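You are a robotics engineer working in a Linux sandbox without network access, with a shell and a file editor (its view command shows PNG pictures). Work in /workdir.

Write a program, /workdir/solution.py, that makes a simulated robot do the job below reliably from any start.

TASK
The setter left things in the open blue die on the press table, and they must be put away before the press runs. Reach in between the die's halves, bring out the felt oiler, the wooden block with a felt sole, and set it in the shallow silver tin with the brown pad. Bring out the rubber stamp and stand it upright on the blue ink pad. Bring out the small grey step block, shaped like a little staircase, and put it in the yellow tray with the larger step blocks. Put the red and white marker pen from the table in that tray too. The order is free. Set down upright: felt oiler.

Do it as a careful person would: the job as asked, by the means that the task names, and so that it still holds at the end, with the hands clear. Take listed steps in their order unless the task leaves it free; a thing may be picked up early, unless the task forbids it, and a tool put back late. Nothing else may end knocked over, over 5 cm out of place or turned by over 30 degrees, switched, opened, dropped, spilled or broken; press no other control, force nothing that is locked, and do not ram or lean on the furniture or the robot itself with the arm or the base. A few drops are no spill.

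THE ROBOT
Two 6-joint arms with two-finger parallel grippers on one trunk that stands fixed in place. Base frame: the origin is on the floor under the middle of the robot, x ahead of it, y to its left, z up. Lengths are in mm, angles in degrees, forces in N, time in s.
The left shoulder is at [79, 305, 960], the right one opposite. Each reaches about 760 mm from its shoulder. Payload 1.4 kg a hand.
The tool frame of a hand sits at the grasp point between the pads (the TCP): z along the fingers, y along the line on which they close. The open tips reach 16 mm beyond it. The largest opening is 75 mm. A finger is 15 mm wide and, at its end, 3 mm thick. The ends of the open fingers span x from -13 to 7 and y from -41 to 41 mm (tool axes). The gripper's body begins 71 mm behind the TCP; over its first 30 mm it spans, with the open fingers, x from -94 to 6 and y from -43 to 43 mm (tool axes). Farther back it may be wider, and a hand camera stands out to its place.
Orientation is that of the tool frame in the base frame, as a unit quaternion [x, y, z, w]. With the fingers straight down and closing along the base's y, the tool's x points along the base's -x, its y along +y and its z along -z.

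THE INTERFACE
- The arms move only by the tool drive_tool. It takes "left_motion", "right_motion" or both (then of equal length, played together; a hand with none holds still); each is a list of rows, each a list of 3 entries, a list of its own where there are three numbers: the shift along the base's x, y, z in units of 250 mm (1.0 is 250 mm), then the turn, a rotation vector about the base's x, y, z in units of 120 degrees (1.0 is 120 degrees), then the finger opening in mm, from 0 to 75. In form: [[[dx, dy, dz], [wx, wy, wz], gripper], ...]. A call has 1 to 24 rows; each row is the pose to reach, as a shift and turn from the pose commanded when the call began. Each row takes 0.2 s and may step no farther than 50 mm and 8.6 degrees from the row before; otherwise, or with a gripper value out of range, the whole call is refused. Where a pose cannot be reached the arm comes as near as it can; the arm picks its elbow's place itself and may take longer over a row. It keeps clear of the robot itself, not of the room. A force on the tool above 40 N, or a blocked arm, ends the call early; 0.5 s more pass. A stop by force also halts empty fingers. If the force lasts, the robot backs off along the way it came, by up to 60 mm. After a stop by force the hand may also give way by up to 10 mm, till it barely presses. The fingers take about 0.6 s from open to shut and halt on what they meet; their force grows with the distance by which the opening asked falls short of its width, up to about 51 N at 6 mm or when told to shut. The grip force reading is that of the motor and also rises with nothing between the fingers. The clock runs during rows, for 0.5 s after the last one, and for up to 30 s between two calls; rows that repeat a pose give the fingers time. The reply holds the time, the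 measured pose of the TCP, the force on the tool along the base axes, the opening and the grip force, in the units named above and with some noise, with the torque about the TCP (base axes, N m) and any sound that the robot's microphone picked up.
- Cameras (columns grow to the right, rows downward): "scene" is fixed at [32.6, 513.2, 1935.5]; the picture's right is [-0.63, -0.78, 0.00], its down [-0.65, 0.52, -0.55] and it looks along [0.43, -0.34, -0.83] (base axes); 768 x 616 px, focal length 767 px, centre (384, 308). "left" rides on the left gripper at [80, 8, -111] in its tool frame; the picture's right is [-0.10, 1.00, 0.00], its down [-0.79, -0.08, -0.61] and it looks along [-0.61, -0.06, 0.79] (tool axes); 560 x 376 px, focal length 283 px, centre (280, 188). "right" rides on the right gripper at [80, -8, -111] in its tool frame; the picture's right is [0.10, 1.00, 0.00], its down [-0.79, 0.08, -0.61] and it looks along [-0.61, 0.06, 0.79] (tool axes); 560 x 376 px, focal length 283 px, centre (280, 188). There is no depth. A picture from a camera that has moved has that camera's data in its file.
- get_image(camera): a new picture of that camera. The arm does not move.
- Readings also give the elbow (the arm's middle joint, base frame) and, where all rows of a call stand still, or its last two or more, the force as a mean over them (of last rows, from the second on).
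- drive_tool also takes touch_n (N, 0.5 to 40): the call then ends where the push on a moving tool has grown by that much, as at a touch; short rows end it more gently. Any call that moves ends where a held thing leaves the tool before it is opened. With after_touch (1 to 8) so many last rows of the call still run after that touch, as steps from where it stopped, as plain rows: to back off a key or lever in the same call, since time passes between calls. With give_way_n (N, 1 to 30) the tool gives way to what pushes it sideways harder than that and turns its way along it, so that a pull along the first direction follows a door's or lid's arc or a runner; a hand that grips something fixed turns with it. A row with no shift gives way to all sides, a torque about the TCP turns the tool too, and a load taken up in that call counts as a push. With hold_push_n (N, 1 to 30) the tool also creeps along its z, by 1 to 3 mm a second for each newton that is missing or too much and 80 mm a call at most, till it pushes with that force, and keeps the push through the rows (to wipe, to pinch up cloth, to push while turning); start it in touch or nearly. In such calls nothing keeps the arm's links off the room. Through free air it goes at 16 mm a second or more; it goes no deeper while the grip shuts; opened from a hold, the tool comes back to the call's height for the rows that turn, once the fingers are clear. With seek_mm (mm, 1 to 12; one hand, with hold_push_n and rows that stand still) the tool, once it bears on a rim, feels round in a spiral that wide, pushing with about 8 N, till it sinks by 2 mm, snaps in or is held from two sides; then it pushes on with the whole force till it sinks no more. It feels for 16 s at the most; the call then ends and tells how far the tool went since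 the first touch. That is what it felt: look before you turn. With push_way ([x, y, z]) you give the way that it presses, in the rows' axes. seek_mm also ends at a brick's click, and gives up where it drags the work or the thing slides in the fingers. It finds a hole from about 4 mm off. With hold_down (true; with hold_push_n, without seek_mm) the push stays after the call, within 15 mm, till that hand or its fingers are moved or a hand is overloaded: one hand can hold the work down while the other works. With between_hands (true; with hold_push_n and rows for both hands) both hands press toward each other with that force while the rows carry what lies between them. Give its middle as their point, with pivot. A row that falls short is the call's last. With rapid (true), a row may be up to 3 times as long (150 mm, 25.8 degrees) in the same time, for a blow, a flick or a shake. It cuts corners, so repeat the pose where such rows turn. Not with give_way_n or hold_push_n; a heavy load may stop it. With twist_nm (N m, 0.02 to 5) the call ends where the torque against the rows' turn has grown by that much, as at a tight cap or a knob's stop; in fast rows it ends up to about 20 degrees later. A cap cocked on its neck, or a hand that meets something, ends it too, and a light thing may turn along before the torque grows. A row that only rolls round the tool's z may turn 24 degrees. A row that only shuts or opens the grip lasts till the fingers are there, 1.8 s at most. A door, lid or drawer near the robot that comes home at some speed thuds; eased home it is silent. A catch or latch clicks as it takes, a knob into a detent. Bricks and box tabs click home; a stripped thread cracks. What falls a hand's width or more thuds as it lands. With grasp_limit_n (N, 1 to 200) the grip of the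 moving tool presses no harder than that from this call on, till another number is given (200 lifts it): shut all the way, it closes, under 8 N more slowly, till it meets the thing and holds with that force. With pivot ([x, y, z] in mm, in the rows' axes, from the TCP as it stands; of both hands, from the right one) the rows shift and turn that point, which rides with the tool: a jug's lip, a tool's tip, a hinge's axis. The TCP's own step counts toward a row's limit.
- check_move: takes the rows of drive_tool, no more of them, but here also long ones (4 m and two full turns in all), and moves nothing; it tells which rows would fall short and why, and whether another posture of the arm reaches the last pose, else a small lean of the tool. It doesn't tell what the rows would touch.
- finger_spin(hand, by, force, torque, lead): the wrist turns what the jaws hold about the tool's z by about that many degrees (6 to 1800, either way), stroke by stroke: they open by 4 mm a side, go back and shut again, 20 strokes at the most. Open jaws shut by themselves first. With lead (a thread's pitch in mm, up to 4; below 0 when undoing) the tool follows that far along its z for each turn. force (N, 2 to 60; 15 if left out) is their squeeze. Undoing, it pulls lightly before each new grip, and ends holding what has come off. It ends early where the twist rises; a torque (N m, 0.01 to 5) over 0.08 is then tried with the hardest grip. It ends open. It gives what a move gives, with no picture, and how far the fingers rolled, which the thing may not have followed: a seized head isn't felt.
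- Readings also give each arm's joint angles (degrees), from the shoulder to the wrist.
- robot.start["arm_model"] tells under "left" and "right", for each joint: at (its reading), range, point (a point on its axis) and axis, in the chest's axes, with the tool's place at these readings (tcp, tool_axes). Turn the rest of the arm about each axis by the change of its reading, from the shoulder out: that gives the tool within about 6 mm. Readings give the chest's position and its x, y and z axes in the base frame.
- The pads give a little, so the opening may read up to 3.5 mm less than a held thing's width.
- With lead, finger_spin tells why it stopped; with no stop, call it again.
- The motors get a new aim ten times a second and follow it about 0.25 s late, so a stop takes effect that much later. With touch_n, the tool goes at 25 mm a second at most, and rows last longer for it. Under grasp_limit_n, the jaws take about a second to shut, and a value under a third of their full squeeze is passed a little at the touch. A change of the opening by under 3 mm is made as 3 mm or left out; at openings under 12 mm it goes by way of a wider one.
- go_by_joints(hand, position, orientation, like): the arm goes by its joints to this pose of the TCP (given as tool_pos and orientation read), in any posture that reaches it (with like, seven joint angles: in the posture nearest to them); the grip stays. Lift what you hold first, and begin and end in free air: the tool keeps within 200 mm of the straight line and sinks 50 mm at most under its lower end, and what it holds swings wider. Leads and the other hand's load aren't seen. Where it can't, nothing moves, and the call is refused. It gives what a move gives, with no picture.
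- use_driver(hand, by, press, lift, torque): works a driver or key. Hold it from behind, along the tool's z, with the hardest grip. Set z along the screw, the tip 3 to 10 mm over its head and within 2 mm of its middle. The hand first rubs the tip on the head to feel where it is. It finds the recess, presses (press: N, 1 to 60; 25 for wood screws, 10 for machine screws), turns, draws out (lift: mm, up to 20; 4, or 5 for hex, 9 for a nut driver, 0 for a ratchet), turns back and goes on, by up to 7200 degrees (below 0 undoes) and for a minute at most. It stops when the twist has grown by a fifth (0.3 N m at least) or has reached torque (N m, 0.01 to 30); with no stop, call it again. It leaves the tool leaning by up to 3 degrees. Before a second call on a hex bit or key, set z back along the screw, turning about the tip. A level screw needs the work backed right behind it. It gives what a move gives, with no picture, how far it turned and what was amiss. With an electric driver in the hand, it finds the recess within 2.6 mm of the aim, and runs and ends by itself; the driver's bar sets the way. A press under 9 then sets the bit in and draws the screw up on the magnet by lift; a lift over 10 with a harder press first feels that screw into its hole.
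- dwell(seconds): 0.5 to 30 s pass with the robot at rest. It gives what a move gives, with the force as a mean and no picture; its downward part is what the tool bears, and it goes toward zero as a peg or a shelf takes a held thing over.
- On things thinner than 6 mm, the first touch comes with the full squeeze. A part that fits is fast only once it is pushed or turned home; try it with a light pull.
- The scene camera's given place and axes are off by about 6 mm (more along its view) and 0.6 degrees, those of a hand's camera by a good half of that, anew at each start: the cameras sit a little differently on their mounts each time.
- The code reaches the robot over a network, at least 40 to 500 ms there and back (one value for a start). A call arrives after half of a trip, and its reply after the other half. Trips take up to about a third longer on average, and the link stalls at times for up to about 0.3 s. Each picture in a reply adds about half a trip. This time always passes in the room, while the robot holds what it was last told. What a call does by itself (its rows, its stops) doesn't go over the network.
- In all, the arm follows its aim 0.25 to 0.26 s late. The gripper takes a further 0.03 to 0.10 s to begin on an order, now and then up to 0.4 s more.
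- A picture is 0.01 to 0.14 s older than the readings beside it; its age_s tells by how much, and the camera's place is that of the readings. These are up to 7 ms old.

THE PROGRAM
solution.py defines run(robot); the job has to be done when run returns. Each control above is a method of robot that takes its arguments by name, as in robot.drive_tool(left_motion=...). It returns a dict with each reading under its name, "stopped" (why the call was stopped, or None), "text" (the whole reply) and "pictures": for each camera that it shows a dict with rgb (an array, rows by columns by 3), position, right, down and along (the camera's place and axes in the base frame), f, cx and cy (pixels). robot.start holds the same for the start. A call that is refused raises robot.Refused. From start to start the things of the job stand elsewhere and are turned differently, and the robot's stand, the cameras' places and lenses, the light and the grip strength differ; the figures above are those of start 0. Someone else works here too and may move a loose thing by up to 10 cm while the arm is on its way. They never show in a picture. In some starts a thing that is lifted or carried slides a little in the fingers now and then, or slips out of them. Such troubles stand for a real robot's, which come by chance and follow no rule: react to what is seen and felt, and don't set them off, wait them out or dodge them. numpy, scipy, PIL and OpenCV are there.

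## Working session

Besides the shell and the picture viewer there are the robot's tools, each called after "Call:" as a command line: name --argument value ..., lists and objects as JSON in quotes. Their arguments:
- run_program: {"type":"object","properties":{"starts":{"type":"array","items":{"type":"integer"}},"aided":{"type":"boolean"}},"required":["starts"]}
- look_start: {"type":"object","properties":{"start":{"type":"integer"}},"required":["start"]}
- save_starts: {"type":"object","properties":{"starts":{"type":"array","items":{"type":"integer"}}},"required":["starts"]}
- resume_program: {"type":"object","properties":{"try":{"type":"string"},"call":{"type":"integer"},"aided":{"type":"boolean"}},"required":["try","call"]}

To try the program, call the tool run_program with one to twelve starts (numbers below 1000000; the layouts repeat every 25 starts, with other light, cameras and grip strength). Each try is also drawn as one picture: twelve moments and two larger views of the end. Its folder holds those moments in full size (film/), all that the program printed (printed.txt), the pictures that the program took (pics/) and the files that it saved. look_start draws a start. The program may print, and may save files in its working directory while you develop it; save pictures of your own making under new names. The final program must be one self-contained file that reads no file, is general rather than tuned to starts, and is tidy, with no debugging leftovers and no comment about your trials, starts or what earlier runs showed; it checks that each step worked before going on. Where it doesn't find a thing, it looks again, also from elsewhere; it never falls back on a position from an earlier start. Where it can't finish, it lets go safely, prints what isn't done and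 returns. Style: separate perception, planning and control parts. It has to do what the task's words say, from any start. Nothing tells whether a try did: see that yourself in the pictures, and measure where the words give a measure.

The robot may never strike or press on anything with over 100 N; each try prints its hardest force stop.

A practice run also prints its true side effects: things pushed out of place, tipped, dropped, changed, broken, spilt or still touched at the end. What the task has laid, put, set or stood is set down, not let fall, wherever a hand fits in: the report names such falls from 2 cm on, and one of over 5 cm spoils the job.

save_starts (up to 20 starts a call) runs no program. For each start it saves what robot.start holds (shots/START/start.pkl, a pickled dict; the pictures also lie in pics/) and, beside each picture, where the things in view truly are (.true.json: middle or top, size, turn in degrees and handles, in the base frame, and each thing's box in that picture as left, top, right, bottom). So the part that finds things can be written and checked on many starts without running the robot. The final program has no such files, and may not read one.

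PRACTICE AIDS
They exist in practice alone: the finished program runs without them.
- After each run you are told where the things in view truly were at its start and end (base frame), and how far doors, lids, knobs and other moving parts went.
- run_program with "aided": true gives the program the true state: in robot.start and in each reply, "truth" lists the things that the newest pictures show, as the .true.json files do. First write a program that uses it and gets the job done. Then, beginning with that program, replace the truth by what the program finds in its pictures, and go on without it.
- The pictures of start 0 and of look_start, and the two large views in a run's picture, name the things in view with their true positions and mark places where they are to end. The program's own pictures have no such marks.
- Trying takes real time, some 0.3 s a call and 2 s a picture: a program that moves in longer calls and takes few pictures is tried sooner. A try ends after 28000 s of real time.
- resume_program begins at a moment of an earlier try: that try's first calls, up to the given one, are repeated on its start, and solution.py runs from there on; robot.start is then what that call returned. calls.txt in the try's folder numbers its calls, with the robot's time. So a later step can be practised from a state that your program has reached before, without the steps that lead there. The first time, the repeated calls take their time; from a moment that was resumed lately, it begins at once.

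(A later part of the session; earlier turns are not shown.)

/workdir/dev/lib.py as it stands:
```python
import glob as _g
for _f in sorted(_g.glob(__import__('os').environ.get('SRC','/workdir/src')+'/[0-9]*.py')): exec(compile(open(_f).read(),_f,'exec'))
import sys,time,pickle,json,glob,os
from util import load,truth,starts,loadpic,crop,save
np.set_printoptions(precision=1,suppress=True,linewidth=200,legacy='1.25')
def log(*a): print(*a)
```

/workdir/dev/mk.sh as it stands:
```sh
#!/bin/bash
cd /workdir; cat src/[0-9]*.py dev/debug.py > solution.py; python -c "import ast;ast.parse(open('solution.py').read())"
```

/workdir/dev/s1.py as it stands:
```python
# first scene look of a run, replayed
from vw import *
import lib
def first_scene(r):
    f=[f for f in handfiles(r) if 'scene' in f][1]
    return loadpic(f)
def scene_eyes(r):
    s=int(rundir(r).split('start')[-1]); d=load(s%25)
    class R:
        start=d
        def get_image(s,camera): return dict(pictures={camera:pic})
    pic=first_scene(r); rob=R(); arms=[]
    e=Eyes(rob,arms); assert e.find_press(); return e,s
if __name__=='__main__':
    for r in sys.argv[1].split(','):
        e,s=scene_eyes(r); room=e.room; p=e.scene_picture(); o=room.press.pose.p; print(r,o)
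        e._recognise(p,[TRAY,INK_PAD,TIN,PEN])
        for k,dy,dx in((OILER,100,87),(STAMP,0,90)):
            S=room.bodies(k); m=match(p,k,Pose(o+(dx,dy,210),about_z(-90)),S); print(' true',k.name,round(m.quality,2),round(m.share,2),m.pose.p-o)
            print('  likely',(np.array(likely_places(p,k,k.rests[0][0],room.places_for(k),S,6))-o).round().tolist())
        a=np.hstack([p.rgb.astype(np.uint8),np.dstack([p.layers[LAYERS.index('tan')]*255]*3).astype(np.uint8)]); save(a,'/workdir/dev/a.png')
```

```bash
cd /workdir/dev; export OMP_NUM_THREADS=1 OPENBLAS_NUM_THREADS=1; (timeout 400 python s1.py 19:109,19:113 2>&1 | cut -c1-200 | tail -40) & (timeout 400 python tp.py "[0,7,11]" 2>&1 | cut -c1-200 | tail -30 > /tmp/tp.txt) ; wait; cat /tmp/tp.txt
```

```text
19:109 [ 656.8 -218.6  900. ]
  miss yellow tray 0.0 0.0
  see yellow tray 0.89 1.0
  miss ink pad 0.0 0.0
  see ink pad 0.9 1.0
  miss oil tin 0.0 0.0
  see oil tin 0.98 1.0
  miss marker pen 0.0 0.0
  see marker pen 0.91 1.0
 true felt oiler 0.9 1.0 [ 86.4 100.1 210. ]
  likely [[73.0, 100.0, 210.0], [98.0, -8.0, 210.0], [97.0, 112.0, 210.0], [74.0, -20.0, 210.0], [73.0, 124.0, 210.0], [61.0, 3.0, 210.0]]
 true rubber stamp 0.86 1.0 [ 89.5   0.5 210. ]
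  likely [[61.0, 99.0, 210.0], [85.0, 4.0, 210.0], [73.0, 112.0, 210.0], [74.0, -8.0, 210.0], [46.0, 109.0, 208.0], [61.0, 3.0, 210.0]]
19:113 [ 653.3 -220.1  900. ]
  miss yellow tray 0.0 0.0
  see yellow tray 0.89 1.0
  miss ink pad 0.0 0.0
  see ink pad 0.91 1.0
  miss oil tin 0.0 0.0
  see oil tin 0.98 1.0
  miss marker pen 0.0 0.0
  see marker pen 0.94 1.0
 true felt oiler 0.92 1.0 [ 89.2  99.5 210. ]
  likely [[75.0, 98.0, 210.0], [97.0, -10.0, 210.0], [99.0, 110.0, 210.0], [99.0, 86.0, 210.0], [73.0, -22.0, 210.0], [75.0, 122.0, 210.0]]
 true rubber stamp 0.87 0.98 [ 90.4  -1.4 210. ]
  likely [[63.0, 98.0, 210.0], [86.0, 2.0, 210.0], [75.0, 110.0, 210.0], [73.0, -10.0, 210.0], [75.0, 86.0, 210.0], [62.0, 2.0, 210.0]]
start 0 [650. 280. 900.] 4
   block 0 tier 0 left 44 lean 84 24 to [427.  56. 918.] [ 43.   7. 105.   2.] [ 74.  54. 104.  33.] 4s
   pen 0 tier 0 left 31 lean 28 28 to [524.  50. 907.] [ 66.  54. 110.  89.] [ 71.  45.  83. -60.] 4s
   oiler 1 tier 0 left 39 lean 82 82 to [397. 700. 900.] [44. 10. 81. -1.] [108. -34.  24. -17.] 5s
   oiler 0 tier 0 left 12 lean 35 35 to [440. 450. 910.] [ 63.  50. 114.  39.] [ 90.  54. 122.  64.] 0s
   stamp 1 tier 0 left 26 lean 85 85 to [412. 715. 900.] [40. 11. 92.  0.] [121. -51.  62.  -3.] 7s
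   stamp 0 tier 0 left 5 lean 35 35 to [387. 274. 914.] [59. 46. 87. -4.] [113.  46. 115.  43.] 0s
start 7 [ 650. -220.  900.] 4
   block 0 tier 0 right 40 lean 84 14 to [ 431. -428.  919.] [54.  2. 86. -0.] [79. 59. 89. -5.] 9s
   pen 0 tier 0 right 30 lean 28 28 to [ 522. -450.  905.] [ 69.  48. 103.  73.] [ 85.  42. 102.  71.] 5s
   oiler 1 tier 0 right 42 lean 88 88 to [397. 200. 900.] [ 38.   4. 110.   1.] [ 94. -46. 144.   3.] 3s
   oiler 0 tier 0 left 10 lean 30 30 to [420. -43. 910.] [115.  36. 107.  32.] [ 72.  46.  79. -21.] 0s
   stamp 1 tier 0 right 29 lean 85 85 to [ 412. -715.  900.] [36. 13. 92.  0.] [119. -50.  55.  -3.] 7s
   stamp 0 tier 0 right 6 lean 35 35 to [ 436. -242.  914.] [58. 46. 97. 10.] [ 97.  52.  61. -52.] 0s
start 11 [600. -70. 900.] 4
   block 0 tier 0 right 39 lean 84 14 to [ 386. -246.  919.] [ 71.  -5. 103.   1.] [98. 54. 92.  9.] 6s
   pen 0 tier 0 right 31 lean 32 25 to [ 475. -248.  905.] [ 54.  46.  89. -55.] [  93.   56.   68. -100.] 5s
   oiler 1 tier 0 left 42 lean 85 85 to [347. 530. 900.] [ 37.  10. 120.   3.] [155. -62.  28.  -9.] 6s
   oiler 0 tier 0 left 10 lean 20 20 to [390. 100. 910.] [100.  50.  77. -39.] [ 94.  51. 101.  31.] 0s
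   stamp 1 tier 0 right 26 lean 85 85 to [ 362. -565.  900.] [ 42.  11. 110.   2.] [156. -59.  63.  -3.] 4s
   stamp 0 tier 0 right 4 lean 25 25 to [397. -78. 914.] [ 91.  50.  78. -26.] [ 87.  54. 103.  29.] 0s
```

```bash
cd /workdir; bash dev/mk.sh; rm -rf /tmp/src_020; cp -r src /tmp/src_020
```

```text
(no output)
```

Call:
run_program --starts '[134,138,116,119,122,123,124,130]'

```text
start 134: the program ran to its end; ended at 541 s after 225 calls; force stops 0; side effects: none; picture: runs/020_start134/film.png
truly, at the start (base frame, mm): felt oiler middle [737.0, -120.0, 1133.0], turned -90.0 degrees; oil tin top [421.0, -46.0, 904.0], turned 99.0 degrees; rubber stamp middle [740.0, -220.0, 1149.0], turned -90.0 degrees; ink pad top [450.0, -215.0, 914.0], turned 72.0 degrees; small step block middle [740.0, -330.0, 1127.0], turned -90.0 degrees; parts tray middle [450.0, -450.0, 937.0], turned -90.0 degrees; marker pen middle [563.0, -230.0, 909.0], turned 109.0 degrees; ink pad middle [416.0, -204.0, 908.0], turned 72.0 degrees; large step block middle [400.0, -413.0, 924.0], turned -95.0 degrees; large step block middle [480.0, -413.0, 924.0], turned -81.0 degrees; large step block middle [400.0, -488.0, 924.0], turned -91.0 degrees; large step block middle [480.0, -488.0, 924.0], turned -83.0 degrees; oil pad tin middle [421.0, -46.0, 908.0], turned 99.0 degrees; strap clamp middle [660.0, 400.0, 910.0], turned -86.0 degrees; front heel block middle [662.0, 205.0, 909.0], turned -90.0 degrees; front die strap middle [662.0, 140.0, 928.0], turned -90.0 degrees
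truly, at the end (base frame, mm): felt oiler middle [420.0, -46.0, 935.0], turned -81.0 degrees; oil tin top [421.0, -46.0, 904.0], turned 99.0 degrees; rubber stamp middle [459.0, -211.0, 953.0], turned -108.0 degrees; ink pad top [450.0, -215.0, 914.0], turned 72.0 degrees; small step block middle [452.0, -431.0, 924.0], turned -111.0 degrees; parts tray middle [450.0, -450.0, 937.0], turned -90.0 degrees; marker pen middle [540.0, -456.0, 912.0], turned -90.0 degrees; large step block middle [400.0, -488.0, 924.0], turned -91.0 degrees; large step block middle [400.0, -413.0, 924.0], turned -95.0 degrees; large step block middle [480.0, -488.0, 924.0], turned -83.0 degrees; large step block middle [478.0, -412.0, 924.0], turned -83.0 degrees
truly, parts that move: die lifter pad slides from 0 (shut) to 52 (open) mm: -0 at the start, -0 to -0 on the way, -0 at the end
RESULT small step block True
RESULT marker pen True
RESULT felt oiler True
RESULT rubber stamp True
All four things are put away.
cpu 119.810768534 real 958.4216828346252

start 138: the program ran to its end; ended at 537 s after 204 calls; force stops 0; side effects: none; picture: runs/020_start138/film.png
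truly, at the start (base frame, mm): felt oiler middle [737.0, -120.0, 1133.0], turned -90.0 degrees; oil tin top [440.0, -50.0, 904.0], turned -90.0 degrees; rubber stamp middle [740.0, -220.0, 1149.0], turned -90.0 degrees; ink pad top [425.0, -191.0, 914.0], turned -142.0 degrees; small step block middle [740.0, -330.0, 1127.0], turned -90.0 degrees; parts tray middle [450.0, -450.0, 937.0], turned -90.0 degrees; marker pen middle [592.0, -185.0, 909.0], turned 121.0 degrees; large step block middle [400.0, -413.0, 924.0], turned -95.0 degrees; ink pad middle [447.0, -220.0, 908.0], turned -142.0 degrees; large step block middle [480.0, -413.0, 924.0], turned -81.0 degrees; large step block middle [400.0, -488.0, 924.0], turned -91.0 degrees; large step block middle [480.0, -488.0, 924.0], turned -83.0 degrees; oil pad tin middle [440.0, -50.0, 908.0], turned -90.0 degrees; strap clamp middle [660.0, 400.0, 910.0], turned -86.0 degrees; front heel block middle [662.0, 205.0, 909.0], turned -90.0 degrees; front die strap middle [662.0, 140.0, 928.0], turned -90.0 degrees
truly, at the end (base frame, mm): felt oiler middle [440.0, -54.0, 935.0], turned -91.0 degrees; oil tin top [440.0, -50.0, 904.0], turned -90.0 degrees; rubber stamp middle [427.0, -189.0, 953.0], turned -133.0 degrees; ink pad top [425.0, -191.0, 914.0], turned -142.0 degrees; small step block middle [440.0, -426.0, 920.0], turned -86.0 degrees; parts tray middle [450.0, -450.0, 937.0], turned -90.0 degrees; marker pen middle [535.0, -454.0, 913.0], turned 92.0 degrees; large step block middle [400.0, -488.0, 924.0], turned -91.0 degrees; large step block middle [400.0, -413.0, 924.0], turned -95.0 degrees; large step block middle [480.0, -488.0, 924.0], turned -83.0 degrees; large step block middle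 [480.0, -413.0, 924.0], turned -81.0 degrees
truly, parts that move: die lifter pad slides from 0 (shut) to 52 (open) mm: -0 at the start, -0 to -0 on the way, -0 at the end
RESULT small step block True
RESULT marker pen True
RESULT felt oiler True
RESULT rubber stamp True
All four things are put away.
cpu 131.351063021 real 973.9721667766571

start 116: the program ran to its end; ended at 564 s after 209 calls; force stops 0; side effects: none; picture: runs/020_start116/film.png
truly, at the start (base frame, mm): felt oiler middle [687.0, 230.0, 1133.0], turned -90.0 degrees; oil tin top [382.0, 304.0, 904.0], turned -95.0 degrees; rubber stamp middle [690.0, 130.0, 1149.0], turned -90.0 degrees; ink pad top [385.0, 158.0, 914.0], turned 151.0 degrees; small step block middle [690.0, 20.0, 1127.0], turned -90.0 degrees; parts tray middle [400.0, -100.0, 937.0], turned -90.0 degrees; marker pen middle [515.0, 149.0, 909.0], turned -118.0 degrees; oil pad tin middle [382.0, 304.0, 908.0], turned -95.0 degrees; ink pad middle [368.0, 126.0, 908.0], turned 151.0 degrees; large step block middle [350.0, -138.0, 924.0], turned -91.0 degrees; clamp nut middle [612.0, 472.0, 946.0], turned -90.0 degrees; front die strap middle [612.0, 490.0, 928.0], turned -90.0 degrees; large step block middle [430.0, -138.0, 924.0], turned -83.0 degrees; large step block middle [350.0, -63.0, 924.0], turned -95.0 degrees; large step block middle [430.0, -63.0, 924.0], turned -81.0 degrees; front heel block middle [612.0, 555.0, 909.0], turned -90.0 degrees
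truly, at the end (base frame, mm): felt oiler middle [382.0, 303.0, 935.0], turned -95.0 degrees; oil tin top [382.0, 304.0, 904.0], turned -95.0 degrees; rubber stamp middle [388.0, 156.0, 953.0], turned 153.0 degrees; ink pad top [385.0, 158.0, 914.0], turned 151.0 degrees; small step block middle [396.0, -93.0, 927.0], turned -105.0 degrees; parts tray middle [401.0, -100.0, 937.0], turned -90.0 degrees; marker pen middle [482.0, -104.0, 913.0], turned -90.0 degrees; oil pad tin middle [382.0, 304.0, 908.0], turned -95.0 degrees
truly, parts that move: die lifter pad slides from 0 (shut) to 52 (open) mm: -0 at the start, -0 to -0 on the way, -0 at the end
RESULT small step block True
Setback: the fingers missed the marker pen.
Setback: the marker pen is not where it was.
RESULT marker pen True
RESULT felt oiler True
RESULT rubber stamp True
All four things are put away.
cpu 164.027549422 real 1110.211124420166

start 119: the program ran to its end; ended at 565 s after 198 calls; force stops 0; side effects: none; picture: runs/020_start119/film.png
truly, at the start (base frame, mm): felt oiler middle [687.0, 230.0, 1133.0], turned -90.0 degrees; oil tin top [379.0, 298.0, 904.0], turned 109.0 degrees; rubber stamp middle [690.0, 130.0, 1149.0], turned -90.0 degrees; ink pad top [407.0, 103.0, 914.0], turned 58.0 degrees; small step block middle [690.0, 20.0, 1127.0], turned -90.0 degrees; parts tray middle [400.0, -100.0, 937.0], turned -90.0 degrees; marker pen middle [523.0, 160.0, 909.0], turned 87.0 degrees; oil pad tin middle [379.0, 298.0, 908.0], turned 109.0 degrees; ink pad middle [376.0, 122.0, 908.0], turned 58.0 degrees; clamp nut middle [612.0, 472.0, 946.0], turned -90.0 degrees; large step block middle [350.0, -138.0, 924.0], turned -91.0 degrees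; front die strap middle [612.0, 490.0, 928.0], turned -90.0 degrees; large step block middle [350.0, -63.0, 924.0], turned -95.0 degrees; large step block middle [430.0, -138.0, 924.0], turned -83.0 degrees; large step block middle [430.0, -63.0, 924.0], turned -81.0 degrees; front heel block middle [612.0, 555.0, 909.0], turned -90.0 degrees
truly, at the end (base frame, mm): felt oiler middle [378.0, 298.0, 935.0], turned -72.0 degrees; oil tin top [379.0, 298.0, 904.0], turned 109.0 degrees; rubber stamp middle [407.0, 102.0, 953.0], turned -120.0 degrees; ink pad top [407.0, 103.0, 914.0], turned 58.0 degrees; small step block middle [398.0, -85.0, 924.0], turned -98.0 degrees; parts tray middle [400.0, -100.0, 937.0], turned -90.0 degrees; marker pen middle [496.0, -104.0, 912.0], turned 88.0 degrees; oil pad tin middle [379.0, 298.0, 908.0], turned 109.0 degrees
truly, parts that move: die lifter pad slides from 0 (shut) to 52 (open) mm: -0 at the start, -0 to -0 on the way, -0 at the end
Setback: there is no free way for the right arm.
RESULT small step block True
RESULT marker pen True
RESULT felt oiler True
RESULT rubber stamp True
All four things are put away.
cpu 144.288376157 real 1041.574823141098

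start 122: the program ran to its end; ended at 492 s after 205 calls; force stops 0; side effects: none; picture: runs/020_start122/film.png
truly, at the start (base frame, mm): felt oiler middle [687.0, 30.0, 1133.0], turned -90.0 degrees; oil tin top [372.0, 104.0, 904.0], turned -77.0 degrees; rubber stamp middle [690.0, -70.0, 1149.0], turned -90.0 degrees; ink pad top [396.0, -88.0, 914.0], turned 82.0 degrees; small step block middle [690.0, -180.0, 1127.0], turned -90.0 degrees; parts tray middle [405.0, -327.0, 937.0], turned -100.0 degrees; marker pen middle [540.0, 62.0, 909.0], turned -74.0 degrees; large step block middle [349.0, -355.0, 924.0], turned -101.0 degrees; large step block middle [428.0, -369.0, 924.0], turned -93.0 degrees; large step block middle [362.0, -282.0, 924.0], turned -105.0 degrees; oil pad tin middle [372.0, 104.0, 908.0], turned -77.0 degrees; large step block middle [441.0, -295.0, 924.0], turned -91.0 degrees; clamp nut middle [612.0, 272.0, 946.0], turned -90.0 degrees; front die strap middle [612.0, 290.0, 928.0], turned -90.0 degrees; front heel block middle [612.0, 355.0, 909.0], turned -90.0 degrees; strap clamp middle [610.0, 550.0, 910.0], turned -86.0 degrees
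truly, at the end (base frame, mm): felt oiler middle [373.0, 103.0, 935.0], turned -78.0 degrees; oil tin top [372.0, 104.0, 904.0], turned -77.0 degrees; rubber stamp middle [396.0, -85.0, 953.0], turned -98.0 degrees; ink pad top [396.0, -88.0, 914.0], turned 82.0 degrees; small step block middle [402.0, -299.0, 920.0], turned -104.0 degrees; parts tray middle [405.0, -327.0, 937.0], turned -100.0 degrees; marker pen middle [469.0, -337.0, 913.0], turned -99.0 degrees; large step block middle [349.0, -355.0, 924.0], turned -101.0 degrees; large step block middle [362.0, -281.0, 924.0], turned -105.0 degrees; large step block middle [428.0, -369.0, 924.0], turned -93.0 degrees; large step block middle [443.0, -292.0, 924.0], turned -95.0 degrees
truly, parts that move: die lifter pad slides from 0 (shut) to 52 (open) mm: -0 at the start, -0 to -0 on the way, -0 at the end
RESULT small step block True
RESULT marker pen True
RESULT felt oiler True
RESULT rubber stamp True
All four things are put away.
cpu 124.34862194300001 real 946.2802667617798

start 123: the program ran to its end; ended at 537 s after 194 calls; force stops 0; side effects: none; picture: runs/020_start123/film.png
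truly, at the start (base frame, mm): felt oiler middle [737.0, 380.0, 1133.0], turned -90.0 degrees; oil tin top [440.0, 450.0, 904.0], turned -90.0 degrees; rubber stamp middle [740.0, 280.0, 1149.0], turned -90.0 degrees; small step block middle [740.0, 170.0, 1127.0], turned -90.0 degrees; parts tray middle [450.0, 50.0, 937.0], turned -90.0 degrees; marker pen middle [584.0, 338.0, 909.0], turned -106.0 degrees; ink pad middle [416.0, 279.0, 908.0], turned -39.0 degrees; oil pad tin middle [440.0, 450.0, 908.0], turned -90.0 degrees; large step block middle [400.0, 87.0, 924.0], turned -95.0 degrees; large step block middle [400.0, 12.0, 924.0], turned -91.0 degrees; large step block middle [480.0, 12.0, 924.0], turned -83.0 degrees; large step block middle [480.0, 87.0, 924.0], turned -81.0 degrees; spanner middle [670.0, -530.0, 904.0], turned -82.0 degrees; clamp nut middle [662.0, 622.0, 946.0], turned -90.0 degrees
truly, at the end (base frame, mm): felt oiler middle [444.0, 450.0, 935.0], turned -90.0 degrees; oil tin top [440.0, 450.0, 904.0], turned -90.0 degrees; rubber stamp middle [396.0, 250.0, 953.0], turned -47.0 degrees; ink pad top [393.0, 251.0, 914.0], turned -39.0 degrees; small step block middle [443.0, 76.0, 920.0], turned -81.0 degrees; parts tray middle [450.0, 50.0, 937.0], turned -90.0 degrees; marker pen middle [536.0, 43.0, 912.0], turned 90.0 degrees; oil pad tin middle [440.0, 450.0, 908.0], turned -90.0 degrees; ink pad middle [416.0, 279.0, 908.0], turned -39.0 degrees
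truly, parts that move: die lifter pad slides from 0 (shut) to 52 (open) mm: -0 at the start, -0 to -0 on the way, -0 at the end
RESULT small step block True
RESULT marker pen True
RESULT felt oiler True
RESULT rubber stamp True
All four things are put away.
cpu 131.441969134 real 980.8313674926758

start 124: the program ran to its end; ended at 537 s after 210 calls; force stops 0; side effects: none; picture: runs/020_start124/film.png
truly, at the start (base frame, mm): felt oiler middle [687.0, 230.0, 1133.0], turned -90.0 degrees; oil tin top [407.0, 305.0, 904.0], turned -103.0 degrees; rubber stamp middle [690.0, 130.0, 1149.0], turned -90.0 degrees; ink pad top [377.0, 145.0, 914.0], turned 174.0 degrees; small step block middle [690.0, 20.0, 1127.0], turned -90.0 degrees; parts tray middle [400.0, -100.0, 937.0], turned -90.0 degrees; marker pen middle [528.0, 114.0, 909.0], turned -60.0 degrees; oil pad tin middle [407.0, 305.0, 908.0], turned -103.0 degrees; ink pad middle [373.0, 109.0, 908.0], turned 174.0 degrees; large step block middle [350.0, -138.0, 924.0], turned -91.0 degrees; clamp nut middle [612.0, 472.0, 946.0], turned -90.0 degrees; front die strap middle [612.0, 490.0, 928.0], turned -90.0 degrees; large step block middle [350.0, -63.0, 924.0], turned -95.0 degrees; large step block middle [430.0, -138.0, 924.0], turned -83.0 degrees; large step block middle [430.0, -63.0, 924.0], turned -81.0 degrees; front heel block middle [612.0, 555.0, 909.0], turned -90.0 degrees
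truly, at the end (base frame, mm): felt oiler middle [410.0, 310.0, 935.0], turned 159.0 degrees; oil tin top [407.0, 305.0, 904.0], turned -103.0 degrees; rubber stamp middle [380.0, 144.0, 953.0], turned 175.0 degrees; ink pad top [377.0, 145.0, 914.0], turned 174.0 degrees; small step block middle [403.0, -114.0, 935.0], turned 64.0 degrees; parts tray middle [400.0, -100.0, 937.0], turned -90.0 degrees; marker pen middle [499.0, -109.0, 914.0], turned -90.0 degrees; oil pad tin middle [407.0, 305.0, 908.0], turned -103.0 degrees
truly, parts that move: die lifter pad slides from 0 (shut) to 52 (open) mm: -0 at the start, -0 to -0 on the way, -0 at the end
Setback: the right arm does not get to its aim.
RESULT small step block True
RESULT marker pen True
RESULT felt oiler True
RESULT rubber stamp True
All four things are put away.
cpu 142.57350798000002 real 1023.0195074081421

start 130: the program ran to its end; ended at 502 s after 200 calls; force stops 0; side effects: none; picture: runs/020_start130/film.png
truly, at the start (base frame, mm): felt oiler middle [737.0, 380.0, 1133.0], turned -90.0 degrees; oil tin top [440.0, 450.0, 904.0], turned -90.0 degrees; rubber stamp middle [740.0, 280.0, 1149.0], turned -90.0 degrees; ink pad top [408.0, 251.0, 914.0], turned -59.0 degrees; small step block middle [740.0, 170.0, 1127.0], turned -90.0 degrees; parts tray middle [450.0, 50.0, 937.0], turned -90.0 degrees; marker pen middle [567.0, 455.0, 909.0], turned 109.0 degrees; ink pad middle [439.0, 270.0, 908.0], turned -59.0 degrees; oil pad tin middle [440.0, 450.0, 908.0], turned -90.0 degrees; large step block middle [400.0, 87.0, 924.0], turned -95.0 degrees; large step block middle [480.0, 87.0, 924.0], turned -81.0 degrees; large step block middle [400.0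, 12.0, 924.0], turned -91.0 degrees; large step block middle [480.0, 12.0, 924.0], turned -83.0 degrees
truly, at the end (base frame, mm): felt oiler middle [443.0, 450.0, 935.0], turned -90.0 degrees; oil tin top [440.0, 450.0, 904.0], turned -90.0 degrees; rubber stamp middle [411.0, 250.0, 953.0], turned -59.0 degrees; ink pad top [408.0, 251.0, 914.0], turned -59.0 degrees; small step block middle [443.0, 72.0, 920.0], turned -94.0 degrees; parts tray middle [451.0, 50.0, 937.0], turned -90.0 degrees; marker pen middle [541.0, 45.0, 912.0], turned -88.0 degrees; oil pad tin middle [440.0, 450.0, 908.0], turned -90.0 degrees
truly, parts that move: die lifter pad slides from 0 (shut) to 52 (open) mm: -0 at the start, -0 to -0 on the way, -0 at the end
RESULT small step block True
RESULT marker pen True
RESULT felt oiler True
RESULT rubber stamp True
All four things are put away.
cpu 131.35071814100002 real 971.6233127117157
```

View /workdir/runs/020_start124/film.png

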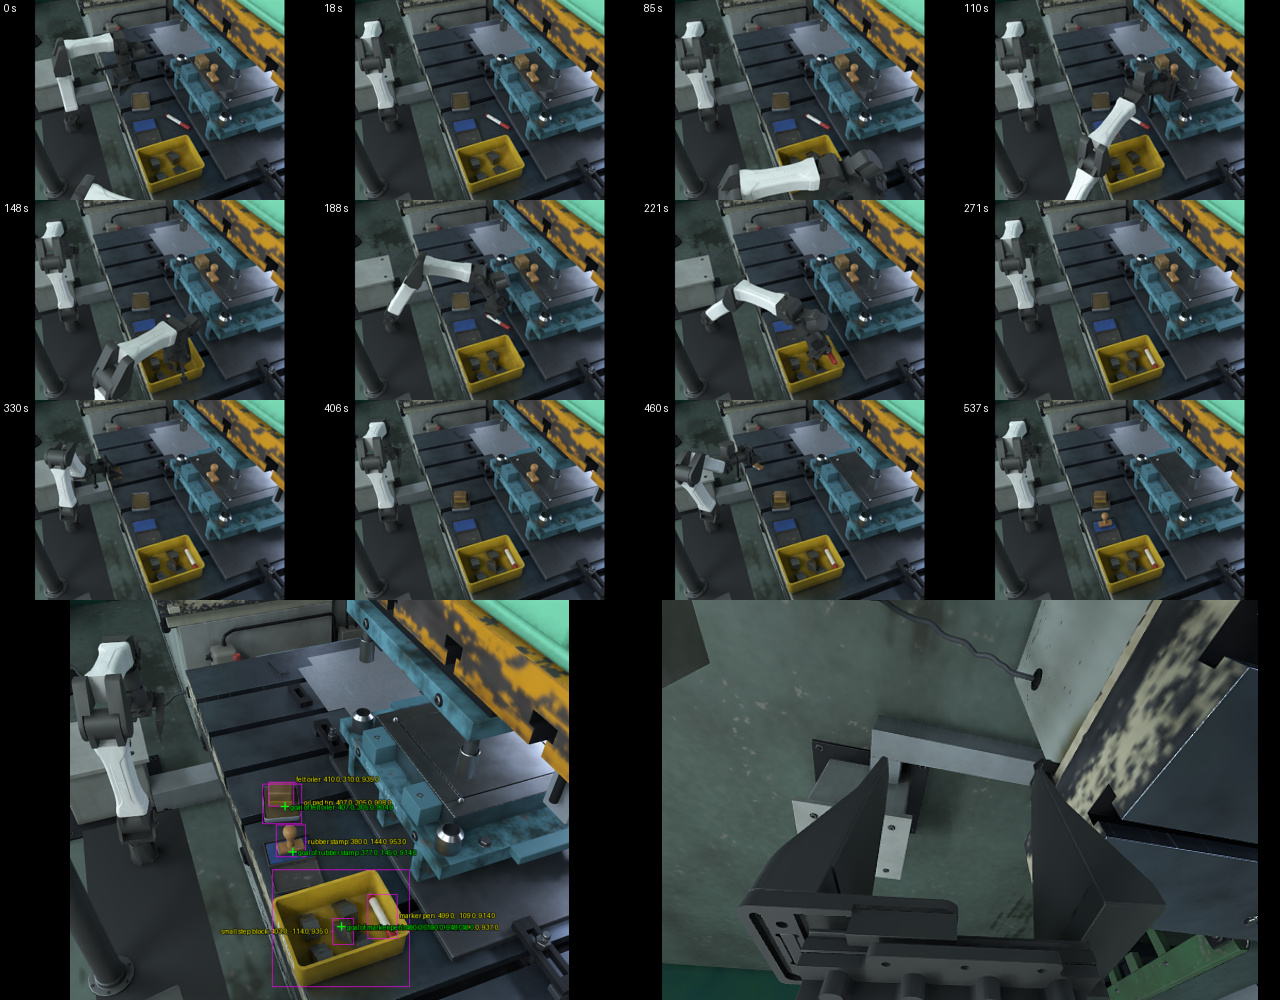

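```bash
cd /workdir; grep -n -B22 -A25 "SETBACK" runs/020_start124/log.txt | cut -c1-170
```

```text
43-[20 94s]   register 0.74 272 [ 0.3 -0.3  0.6 -0.1  0.1  0.2  2.1  0.2  0.2]
44-[20 94s]   see felt oiler 0.76 0.28
45-[20 94s]   see rubber stamp 0.89 1.0
46-[20 94s]   see small step block 0.87 1.0
47-[20 94s]   view right True err [ 1.  -0.5  0.5 -1.   0.8  0.5 -5.5 -2.7 -1.4] [('stamp', [687.0, 135.0, 1149.0]), ('block', [686.0, 22.0, 1127.0])]
48-[21 97s]     d r 6 [ 646.9   15.5 1147.4] 84 F [-1.5 -0.2  0.8] gap 70.1 
49-[21 97s]   settled [-0.7 -1.4  0.9] [ 0.1 -0.2 -0.4]
50-[22 99s]     d r 6 [ 679.4   14.  1132.5] 90 F [-0.4  0.7  1.6] gap 70.1 
51-[22 99s]   settled [-0.2 -0.6  1.5] [ 0.3 -0.3  0.4]
52-[22 99s]   grip small step block tool [ 679.4   14.  1132.5] true None force [-0.4  0.7  1.6]
53-[23 100s]     d r 3 [ 680.6   14.9 1131. ] 90 F [2.1 1.4 0.4] gap 33.8 
54-[23 100s]   gap 33.8 34
55-[24 102s]     d r 6 [ 679.3   15.7 1132.3] 91 F [-5.8 -3.2 -4.1] gap 33.8 
56-[25 104s]     d r 5 [ 676.    13.1 1134.5] 90 F [ 0.3  0.2 -2. ] gap 33.8 
57-[26 105s]     d r 5 [ 671.3   11.  1147. ] 89 F [-3.9 -3.9 -2. ] gap 33.8 
58-[27 107s]     d r 5 [ 664.4   13.3 1135.5] 86 F [ 5.8  3.2 -2.7] gap 33.8 
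59-[28 108s]     d r 4 [ 658.6   15.2 1136.1] 85 F [ 4.3  1.1 -2.4] gap 33.8 
60-[29 110s]     d r 4 [ 649.2   12.9 1144.6] 84 F [-4.4 -4.5 -2.9] gap 33.8 
61-[30 111s]     d r 4 [ 645.7   13.2 1144.3] 83 F [ 8.   4.6 -2.3] gap 33.8 
62-[31 113s]     d r 4 [ 644.    14.8 1139.7] 83 F [ 1.2  0.8 -3.5] gap 33.8 
63-[31 113s]   settled [-23.3   1.8  17.2] [ 2.5  3.9 -0.1]
64-[32 114s]     d r 3 [ 644.1   15.1 1141.3] 83 F [ 0.9 -0.4 -0.3] gap 33.8 
65:[32 114s] SETBACK the right arm does not get to its aim
66-[32 114s]   placing 10 19.7 [ 407.  -140.7  920. ] 0 [ 24.2  23.9  85.4  57.5  74.7 -49.6]
67-[33 123s]     d r 21 [ 497.8 -154.2 1168.7] 55 F [ 1.9  0.9 -2.1] gap 33.8 
68-[34 128s]     d r 21 [ 418.5 -128.8 1036. ] 22 F [-0.4  0.9 -4.1] gap 33.6 
69-[35 130s]     d r 5 [ 419.5 -123.7 1022.1] 21 F [ 0.4 -0.6 -0.1] gap 33.6 
70-[35 130s]   settled [ 0.2 -1.8 -1.7] [-0.8 -0.2 -0.2]
71-[36 130s]   grip 0.81 0.98 [ 0.3 -1.1 -0.7] [-2.1  0.4  0.2]
72-[36 130s]   register 0.8 251 [-0.2  0.  -0.5  0.2  0.3  0.3  1.1 -1.8  0.9]
73-[36 130s]   see yellow tray 1.0 0.48
74-[36 130s]   see ink pad 0.65 0.28
75-[36 130s]   see marker pen 0.9 0.38
76-[36 130s]   see rubber stamp 0.06 0.05
77-[36 130s]   large 0.49 0.55
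78-[36 130s]   view right True err [ 0.9 -0.2  0.4 -1.9  1.  -0.2 -3.5 -6.3 -2.1] [('tray', [402.0, -105.0, 938.0]), ('pen', [523.0, 113.0, 910.0])]
79-[36 130s]   placing 10 23.4 [ 411.2 -144.   920. ] 0 [ 24.7  25.8  82.   60.7  75.9 -50.6]
80-[36 130s]   settled [-2.8 -2.2  0.7] [-2.7  1.5  0.4]
81-[37 141s]     d r 6 [ 424.1 -129.4  978.7] 18 F [ 2.5 -0.7 -0.8] gap 33.6 
82-[37 141s]   settled [-0.5 -0.1  0.6] [-0.2 -0.   0. ]
83-[38 144s]     d r 7 [ 420.7 -130.3  960.5] 20 F [-0.6 -1.2  0.1] gap 33.6 
84-[38 144s]   ! stopped in row 6 (right hand): the force on the tool changed by as much as was asked; the commanded pose now lies on the row's line, as far along as the 
85-[38 144s]   lower 27.3 [-0.6 -1.2  0.1]
86-[39 146s]     d r 6 [ 418.2 -130.2  960.2] 20 F [-0.3  0.2  0.8] gap 33.6 
87-[39 146s]   ! stopped in row 5 (right hand): the force on the tool changed by as much as was asked; the commanded pose now lies on the row's line, as far along as the 
88-[39 146s]   lower 27.0 [-0.3  0.2  0.8]
89-[40 147s]     d r 3 [ 418.6 -130.   960.3] 20 F [0.2 0.2 1.2] gap 33.6 
90-[40 147s]   release small step block tool [ 418.6 -130.   960.3] true None force [0.2 0.2 1.2]
```

```bash
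cd /workdir; grep -n -B16 -A12 "SETBACK" runs/020_start119/log.txt | cut -c1-170; echo; grep -n -B22 -A12 "SETBACK" runs/020_start116/log.txt | cut -c1-170
```

```text
24-[11 52s]   see felt oiler 0.94 1.0
25-[11 52s]   see rubber stamp 0.88 0.88
26-[11 52s]   miss small step block 0.0 0.0
27-[11 52s]   see small step block 0.84 1.0
28-[11 52s]   view left True err [-1.7  0.5  0.8  3.5 -3.8  3.   8.3  7.   3.4] [('oiler', [690.0, 234.0, 1133.0]), ('stamp', [692.0, 133.0, 1149.0]), ('block', [692.0, 2
29-[11 52s] PLAN small step block 0 right 40.0 [ 382.2 -137.7  920.8] [ 34.2  56.   31.5   2.5 123.9  -0. ] [ 28.6  25.6  83.   62.8  84.8 -31. ]
30-[12 74s]     d l 19 [ 434.4  460.6 1093.9] 33 F [2.9 1.  1.9] gap 75.0 
31-[13 78s]     d l 19 [ 104.5  547.2 1012.4] 5 F [1.4 1.9 1.8] gap 75.0 
32-[14 84s]     d r 22 [ 477.2 -412.4 1077.3] 47 F [-4.  -0.7 -3. ] gap 70.0 
33-[15 89s]     d r 22 [ 564.3    9.5 1164.9] 79 F [-4.6 -4.5 -3.6] gap 70.0 
34-[15 89s]   settled [0.9 3.  1.1] [-0.2 -0.5  0.2]
35-[16 89s]   register 0.74 242 [ 0.7 -0.1 -0.  -1.8  1.2  2.  -6.4  0.1 -1.7]
36-[16 89s]   see felt oiler 0.95 0.53
37-[16 89s]   see rubber stamp 0.86 1.0
38-[16 89s]   see small step block 0.87 1.0
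39-[16 89s]   view right True err [ 0.8 -0.   0.1 -2.   1.4  2.1 -7.1 -0.1 -2. ] [('oiler', [690.0, 236.0, 1133.0]), ('stamp', [693.0, 135.0, 1149.0]), ('block', [692.0, 
40:[16 89s] SETBACK there is no free way for the right arm
41-[17 92s]     d r 3 [ 555.5   16.  1170.1] 81 F [-3.3 -3.2 -1.5] gap 75.0 
42-[17 92s] PLAN small step block 0 left 44.8 [ 374.6 -110.2  917.3] [ 33.2  47.7  47.6  -5.3 124.    0. ] [ 50.2  35.7  73.   38.5  65.7 -32.5]
43-[18 103s]     d r 22 [ 482.9 -404.4 1072.4] 48 F [ 3.2  0.4 -0.2] gap 75.0 
44-[19 108s]     d r 22 [ 104.9 -543.1 1015.7] 6 F [1.5 0.5 0.1] gap 75.0 
45-[20 113s]     d l 21 [ 467.9  419.5 1107.8] 42 F [-1.7  0.3 -1.1] gap 70.0 
46-[21 118s]     d l 21 [ 564.1   11.3 1192.5] 72 F [-3.3  4.4 -2.5] gap 70.0 
47-[21 118s]   settled [ 1.2  1.2 -6.5] [ 0.3 -0.1 -0. ]
48-[22 118s]   register 0.6 208 [-0.2  0.2  0.1 -0.3 -0.5 -0.6  0.4 -1.2 -0.8]
49-[22 118s]   see felt oiler 0.95 0.53
50-[22 118s]   see rubber stamp 0.89 1.0
51-[22 118s]   see small step block 0.81 1.0
52-[22 118s]   view left True err [-1.7  0.9  0.6  3.1 -4.2  2.4  8.5  7.5  2.2] [('oiler', [687.0, 235.0, 1133.0]), ('stamp', [691.0, 134.0, 1149.0]), ('block', [692.0, 

125-[50 183s]     d l 9 [499.2 126.5 998.4] 33 F [1.3 0.7 1.3] gap 37.8 
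126-[50 183s]   settled [-2.2  1.5  1.3] [ 0.3 -0.6  0.1]
127-[51 183s]   register 0.81 296 [-0.2  0.1 -0.   0.3 -0.2 -0.1 -0.5 -0.7  0.3]
128-[51 183s]   see ink pad 0.83 0.3
129-[51 183s]   see oil tin 0.81 0.68
130-[51 183s]   see marker pen 1.03 0.88
131-[51 183s]   see rubber stamp 0.57 0.31
132-[51 183s]   view left True err [ 0.4  0.2  0.5  1.1  0.4 -0.4 16.6  9.7  1. ] [('tin', [393.0, 309.0, 909.0]), ('pen', [527.0, 154.0, 910.0])]
133-[52 186s]     d l 6 [504.1 132.8 959.9] 33 F [ 4.1 -3.7  1.2] gap 37.8 
134-[53 187s]     d l 4 [505.9 139.1 965. ] 34 F [ 4.2 -3.9  1.4] gap 37.8 
135-[53 187s]   settled [ 0.  -1.9  0.5] [-0.2  0.2  0. ]
136-[54 189s]     d l 6 [516.8 145.4 946.5] 34 F [-1.6  0.   1.9] gap 37.8 
137-[55 190s]     d l 4 [515.2 146.2 929.4] 33 F [-3.8  1.4 -1.9] gap 37.8 
138-[56 192s]     d l 4 [517.2 146.1 931.7] 33 F [-1.5  0.9  0.8] gap 37.8 
139-[56 192s]   settled [-0.5 -0.8  2.5] [-0.3 -0.2  0.2]
140-[57 194s]     d l 5 [522.7 145.3 926. ] 34 F [-0.3 -0.5  2.3] gap 37.8 
141-[57 194s]   lower 2.4 [-0.3 -0.5  2.3]
142-[58 195s]     d l 4 [526.5 144.4 924.8] 34 F [ 2.7 -2.6  6.5] gap 37.8 
143-[58 195s]   lower 1.2 [ 2.7 -2.6  6.5]
144-[58 195s]   grip marker pen tool [526.5 144.4 924.8] true None force [ 2.7 -2.6  6.5]
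145-[59 197s]     d l 3 [521.8 148.7 917.7] 34 F [-1.2 -0.1  1.8] gap 0.0 
146-[59 197s]   gap 0.0 18
147:[59 197s] SETBACK the fingers missed the marker pen
148-[60 199s]     d l 3 [531.2 143.7 921.5] 35 F [-0.8 -0.5  2.2] gap 29.8 
149-[61 201s]     d l 9 [489.8 132.  972.1] 32 F [ 0.2  0.7 -1.8] gap 30.1 
150-[62 203s]     d l 3 [490.4 132.6 975.1] 32 F [ 2.3 -0.7 -0.5] gap 74.9 
151-[62 203s] PLAN marker pen 0 left 27.7 [485.4 -95.4 908.1] [ 21.1  35.7  71.4  59.7 113.5  82. ] [ 50.9  42.4  67.1  32.4  94.8 -47.7]
152-[63 209s]     d l 5 [ 509.6  142.6 1011.4] 28 F [ 1.6 -2.9  1.7] gap 39.7 
153-[63 209s]   settled [-0.1  2.3 -9.6] [ 0.2  1.3 -0.1]
154-[64 209s]   register 0.83 298 [ 0.3 -0.1  0.1  0.1 -0.1  0.1  0.8 -0.6 -0. ]
155-[64 209s]   see ink pad 0.88 0.24
156-[64 209s]   see oil tin 0.9 0.66
157-[64 209s]   miss marker pen 0.08 0.79
158-[64 209s]   see marker pen 0.5 0.56
159-[64 209s]   see rubber stamp 0.83 0.25
160-[64 209s]   view left True err [ 0.7  0.   0.6  1.2  0.4 -0.3 17.3  9.1  1. ] [('tin', [393.0, 310.0, 909.0])]
161:[64 209s] SETBACK the marker pen is not where it was
162-[65 214s]     d l 3 [ 508.9  139.6 1011.8] 28 F [-2.4  0.7 -0.5] gap 74.6 
163-[66 220s]     d l 22 [ 488.2  171.9 1012.7] 24 F [ 4.4 -2.2  2.5] gap 74.6 
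164-[66 220s]   settled [-1.3 -1.   7.2] [-0.8 -0.6  0.1]
165-[67 220s]   register 0.65 126 [ 0.  -0.   0.   0.2 -0.2  0.1  0.1  0.2  0.2]
166-[67 220s]   see yellow tray 0.78 0.28
167-[67 220s]   see ink pad 0.55 0.1
168-[67 220s]   miss marker pen 0.0 0.0
169-[67 220s]   see marker pen 0.92 1.0
170-[67 220s]   view left True err [ 0.8 -0.   0.7  1.3  0.2 -0.2 17.3  9.3  1.1] [('pen', [524.0, 72.0, 910.0])]
171-[67 220s] PLAN marker pen 0 right 44.3 [491.6 -95.4 906. ] [ 41.6  53.5  42.2  56.2  97.  -19.5] [ 19.7  24.7  88.1  44.7  71.5 -69.7]
172-[68 232s]     d l 16 [ 343.1  436.  1025. ] 13 F [3.6 1.  1.6] gap 74.6 
173-[69 236s]     d l 16 [ 102.5  546.  1019.4] 6 F [ 0.7 -1.2 -1.7] gap 74.6 
```

```bash
cd /workdir; for s in 134 138 116 119 122 123 124 130; do echo == $s; grep -E "  grip 0|early|release" runs/020_start$s/log.txt | cut -c1-110; done
```

```text
== 134
[42 124s]   grip 0.81 1.0 [ 0.3 -3.7  5.5] [-5.4  0.5  0. ]
[48 140s]   release small step block tool [ 451.3 -435.6  958.5] true None force [ 4.7 -2.1  1.4]
[75 212s]   grip 0.88 0.81 [ 3.   1.4 -0.1] [-0.2  0.5  0.1]
[84 235s]   release marker pen tool [ 541.3 -456.4  924.2] true None force [ 3.8 -1.1  0.2]
[112 301s]   grip 0.86 0.97 [0.  4.7 0.7] [-0.8  0.2 -0.7]
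[119 316s]   release felt oiler tool [393.1 203.4 948. ] true None force [-0.7 -2.3  2.2]
[139 368s]   grip 0.86 1.0 [-1.8 -0.6 -0.8] [-0.2 -0.2 -0.5]
[148 383s]   release felt oiler tool [423.6 -46.2 941.9] true None force [ 3.4 -3.6  1.6]
[177 450s]   grip 0.82 0.96 [-0.7  6.3 -3. ] [ 1.5 -0.  -0.2]
[191 474s]   release rubber stamp tool [ 408.9 -710.8  965.7] true None force [-0.7  0.6 -2.9]
[212 516s]   grip 0.86 0.94 [-0.2 -1.2 -2.9] [ 0.6 -0.1  0.2]
[218 527s]   release rubber stamp tool [ 465.9 -213.1  974.6] true None force [-3.3 -0.7 -0.2]
== 138
[36 119s]   grip 0.82 0.99 [ 0.5 -4.2 -0.7] [-0.1 -0.7 -0.2]
[42 138s]   release small step block tool [ 453.3 -425.8  939.4] true None force [ 5.4 -2.4 -1.9]
[65 203s]   grip 0.82 0.75 [5.8 0.8 0.4] [-0.2 -3.9  2.3]
[72 225s]   release marker pen tool [ 540.7 -446.6  927.9] true None force [ 7.2 -1.7  1.1]
[100 290s]   grip 0.65 0.95 [-0.3  2.1 -2.1] [ 0.3  0.1 -0.2]
[109 313s]   release felt oiler tool [404.4 211.9 939.1] true None force [ 0.1 -0.8  0.3]
[131 365s]   grip 0.92 0.98 [ 0.6 -0.6  0.6] [0.6 0.1 0.3]
[138 379s]   release felt oiler tool [459.7 -41.7 940. ] true None force [ 2.4 -4.4  0.6]
[166 450s]   grip 0.78 0.95 [-0.7  2.7 -2.5] [-0.7 -0.3 -0.4]
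[176 472s]   release rubber stamp tool [ 421.2 -701.4  962.8] true None force [-0.3  1.6 -2.5]
[192 509s]   grip 0.77 0.91 [-0.3 -3.  -3.3] [3.5 0.1 0.2]
[197 520s]   release rubber stamp tool [ 445.4 -183.8  966. ] true None force [-1.4  0.2 -1.7]
== 116
[30 108s]   grip 0.78 0.97 [-0.3 -1.5 -0.9] [-0.3 -0.2  0.2]
[32 129s]   grip 0.81 0.97 [-0.3  0.7  0. ] [-0.5 -0.1  0.2]
[39 147s]   release small step block tool [406.5 -96.3 936.7] true None force [-2.9  5.5 -2.4]
[89 281s]   grip 0.83 0.95 [1.4 0.6 1.4] [-0.1 -0.1  0.5]
[96 302s]   release marker pen tool [ 495.5 -132.7  922.5] true None force [2.8 1.4 2. ]
[121 364s]   grip 0.74 0.94 [ 0.2 -1.8 -2.5] [ 0.5 -0.3  0.8]
[128 382s]   release felt oiler tool [367.2 557.2 931.4] true None force [ 0.3 -1.4  0.1]
[143 412s]   grip 0.8 1.0 [ 0.3 -0.6 -0.8] [ 0.3 -0.2 -0.2]
[148 421s]   release felt oiler tool [393.8 307.8 936.5] true None force [-1.1 -0.8  1.6]
[171 479s]   grip 0.75 0.91 [  0.5 -10.   -2.9] [ 0.7  0.4 -0.3]
[181 501s]   release rubber stamp tool [390.  581.7 958.8] true None force [-3.1 -4.2  2.6]
[197 539s]   grip 0.78 0.95 [-2.   1.9  0. ] [ 0.7  0.9 -0.7]
[202 548s]   release rubber stamp tool [398.1 158.2 969.5] true None force [ 2.3 -0.7  1.6]
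== 119
[44 166s]   grip 0.86 0.95 [-4.5  5.4 -1.9] [-0.4 -0.2  0.8]
[47 185s]   grip 0.82 1.0 [-0.2  1.6  0.9] [0.  0.1 0.3]
[55 206s]   release small step block tool [386.6 -84.2 925.4] true None force [ 1.5 -4.   0.2]
[80 278s]   grip 0.8 0.74 [5.9 0.6 2.4] [ 0.   1.2 -0.6]
[88 301s]   release marker pen tool [480.2 -82.  929. ] true None force [ 3.5 -3.6  1.5]
[113 368s]   grip 0.83 0.94 [ 0.7 -1.9 -1.4] [-0.3  0.3  0.7]
[121 385s]   release felt oiler tool [354.7 557.7 928.3] true None force [ 0.2  0.9 -0.2]
[135 416s]   grip 0.88 1.0 [0.7 0.7 0. ] [-1.4 -0.1 -0.2]
[140 425s]   release felt oiler tool [373.9 300.6 935.3] true None force [ 2.4 -0.1  3.1]
[160 479s]   grip 0.79 0.92 [ 0.8 -5.1 -5. ] [1.7 0.3 0.1]
[168 498s]   release rubber stamp tool [369.2 574.8 953.2] true None force [-0.7  0.2  1.1]
[184 534s]   grip 0.83 0.94 [0.7 1.5 2.3] [0.1 0.4 1.2]
[191 548s]   release rubber stamp tool [404.2 106.  973.8] true None force [ 3.4 -2.3  1. ]
== 122
[37 115s]   grip 0.8 1.0 [ 0.3 -0.9 -1.6] [ 0.3  0.1 -0.2]
[44 134s]   release small step block tool [ 411.1 -314.3  930.3] true None force [ 8.5 -1.8  0.1]
[78 208s]   grip 0.82 0.95 [2.1 0.7 0.6] [-0.1  0.3  0.8]
[85 229s]   release marker pen tool [ 472.2 -346.4  927.8] true None force [ 3.5 -1.5  0.9]
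[114 298s]   grip 0.8 0.95 [ 0.2  0.5 -2.2] [-0.4 -0.   1. ]
[120 310s]   release felt oiler tool [346.4 546.1 935.5] true None force [ 0.   1.3 -3.1]
[137 344s]   grip 0.91 1.0 [ 0.5 -0.8 -0.5] [-1.6  0.3 -0.1]
[142 354s]   release felt oiler tool [372.3  99.6 936.2] true None force [ 0.8 -1.5  0.9]
[171 418s]   grip 0.75 0.93 [-0.1 -2.7 -4.4] [ 0.2 -0.4 -0.9]
[177 433s]   release rubber stamp tool [ 370.5 -571.8  945.9] true None force [0.8 0.2 0.6]
[192 466s]   grip 0.77 0.92 [-1.   1.3 -1.9] [-1.  -0.4 -1.5]
[198 477s]   release rubber stamp tool [400.  -89.9 971.2] true None force [ 2.7  2.3 -0.3]
== 123
[36 128s]   grip 0.79 0.97 [ 3.8 -0.8  3.6] [-4.   3.7  1.1]
[39 148s]   grip 0.84 0.99 [ 0.1  0.2 -0.2] [ 0.2  1.  -0.4]
[45 167s]   release small step block tool [442.   54.2 933.4] true None force [ 4.2 -4.8 -0.7]
[70 241s]   grip 0.86 0.93 [ 4.4 -2.3  2.9] [0.  1.4 1.2]
[76 261s]   release marker pen tool [507.7  38.2 929.5] true None force [ 4.  -3.4  1.2]
[101 327s]   grip 0.77 0.94 [ 0.3 -1.1 -2. ] [-0.5  0.1  1. ]
[107 340s]   release felt oiler tool [390.7 713.7 935.4] true None force [-1.2 -0.3  2.1]
[125 377s]   grip 0.93 0.97 [ 0.8 -1.6  1.1] [ 0.3 -0.1  0. ]
[131 389s]   release felt oiler tool [438.4 445.9 932.2] true None force [-3.5 -1.1  1.2]
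[158 458s]   grip 0.77 0.95 [ 0.5 -0.1 -1.3] [ 2.4 -0.3  0.2]
[167 476s]   release rubber stamp tool [408.7 713.5 957.5] true None force [-0.7 -0.4 -0.4]
[182 511s]   grip 0.81 0.94 [0.7 1.1 3.2] [1.6 0.1 1.1]
[188 523s]   release rubber stamp tool [389.8 249.7 974.4] true None force [ 1.2  0.1 -0.4]
== 124
[36 130s]   grip 0.81 0.98 [ 0.3 -1.1 -0.7] [-2.1  0.4  0.2]
[40 147s]   release small step block tool [ 418.6 -130.   960.3] true None force [0.2 0.2 1.2]
[69 221s]   grip 0.93 0.71 [-3.8  0.5 -0.2] [-0.2 -1.3 -0.4]
[79 250s]   release marker pen tool [ 474.8 -115.6  927.2] true None force [-1.2  0.3 -2.4]
[105 312s]   grip 0.79 0.94 [ 0.4 -0.3 -3.3] [-0.5 -0.1  0.8]
[115 330s]   release felt oiler tool [339.4 553.2 935.9] true None force [-0.6 -1.1 -1.7]
[132 362s]   grip 0.81 0.95 [  0.7 -17.2  18.9] [58.9 -0.3  0.5]
[136 377s]   grip 0.87 0.95 [-0.2  0.3 -1.3] [-1.4  0.1 -0.2]
[141 387s]   release felt oiler tool [395.1 292.1 959.9] true None force [-3.   1.   0.3]
[173 460s]   grip 0.8 0.94 [ 0.6 -1.8  0.8] [-0.6  0.8 -0. ]
[179 471s]   release rubber stamp tool [350.1 568.4 963.8] true None force [ 0.2 -1.1  1.7]
[196 509s]   grip 0.87 0.94 [-0.1  1.1  0.4] [ 1.3  1.1 -0.2]
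[203 521s]   release rubber stamp tool [371.5 145.  972.4] true None force [ 4.  -1.8  0.3]
== 130
[32 114s]   grip 0.89 1.0 [-0.1 -2.  -1.2] [-0.3  0.4 -0. ]
[38 132s]   release small step block tool [447.8  44.2 934.4] true None force [ 3.3 -2.2 -3.8]
[67 207s]   grip 0.92 0.75 [-2.5  0.6  0.9] [ 0.1 -0.1 -0.1]
[77 236s]   release marker pen tool [538.4  40.2 929.5] true None force [ 1.7 -0.9 -1.3]
[103 300s]   grip 0.78 0.96 [ 0.1  0.8 -1.6] [0.1 0.6 0.1]
[110 314s]   release felt oiler tool [405.7 686.8 937.4] true None force [-0.6  0.1  1.7]
[126 344s]   grip 0.94 1.0 [ 0.4 -0.8  0. ] [0.3 0.  0.3]
[132 354s]   release felt oiler tool [451.4 435.6 934. ] true None force [-1.6 -1.1  0.2]
[159 419s]   grip 0.82 0.91 [ 0.2 -6.4 -3.9] [ 6.8  0.8 -0.2]
[168 440s]   release rubber stamp tool [428.  704.7 969.4] true None force [-0.7 -2.4  1.5]
[189 480s]   grip 0.86 0.95 [-0.6  4.7  1.6] [-2.5 -0.3 -0.1]
[194 489s]   release rubber stamp tool [415.4 234.4 980. ] true None force [ 2.3 -0.7  1.6]
```

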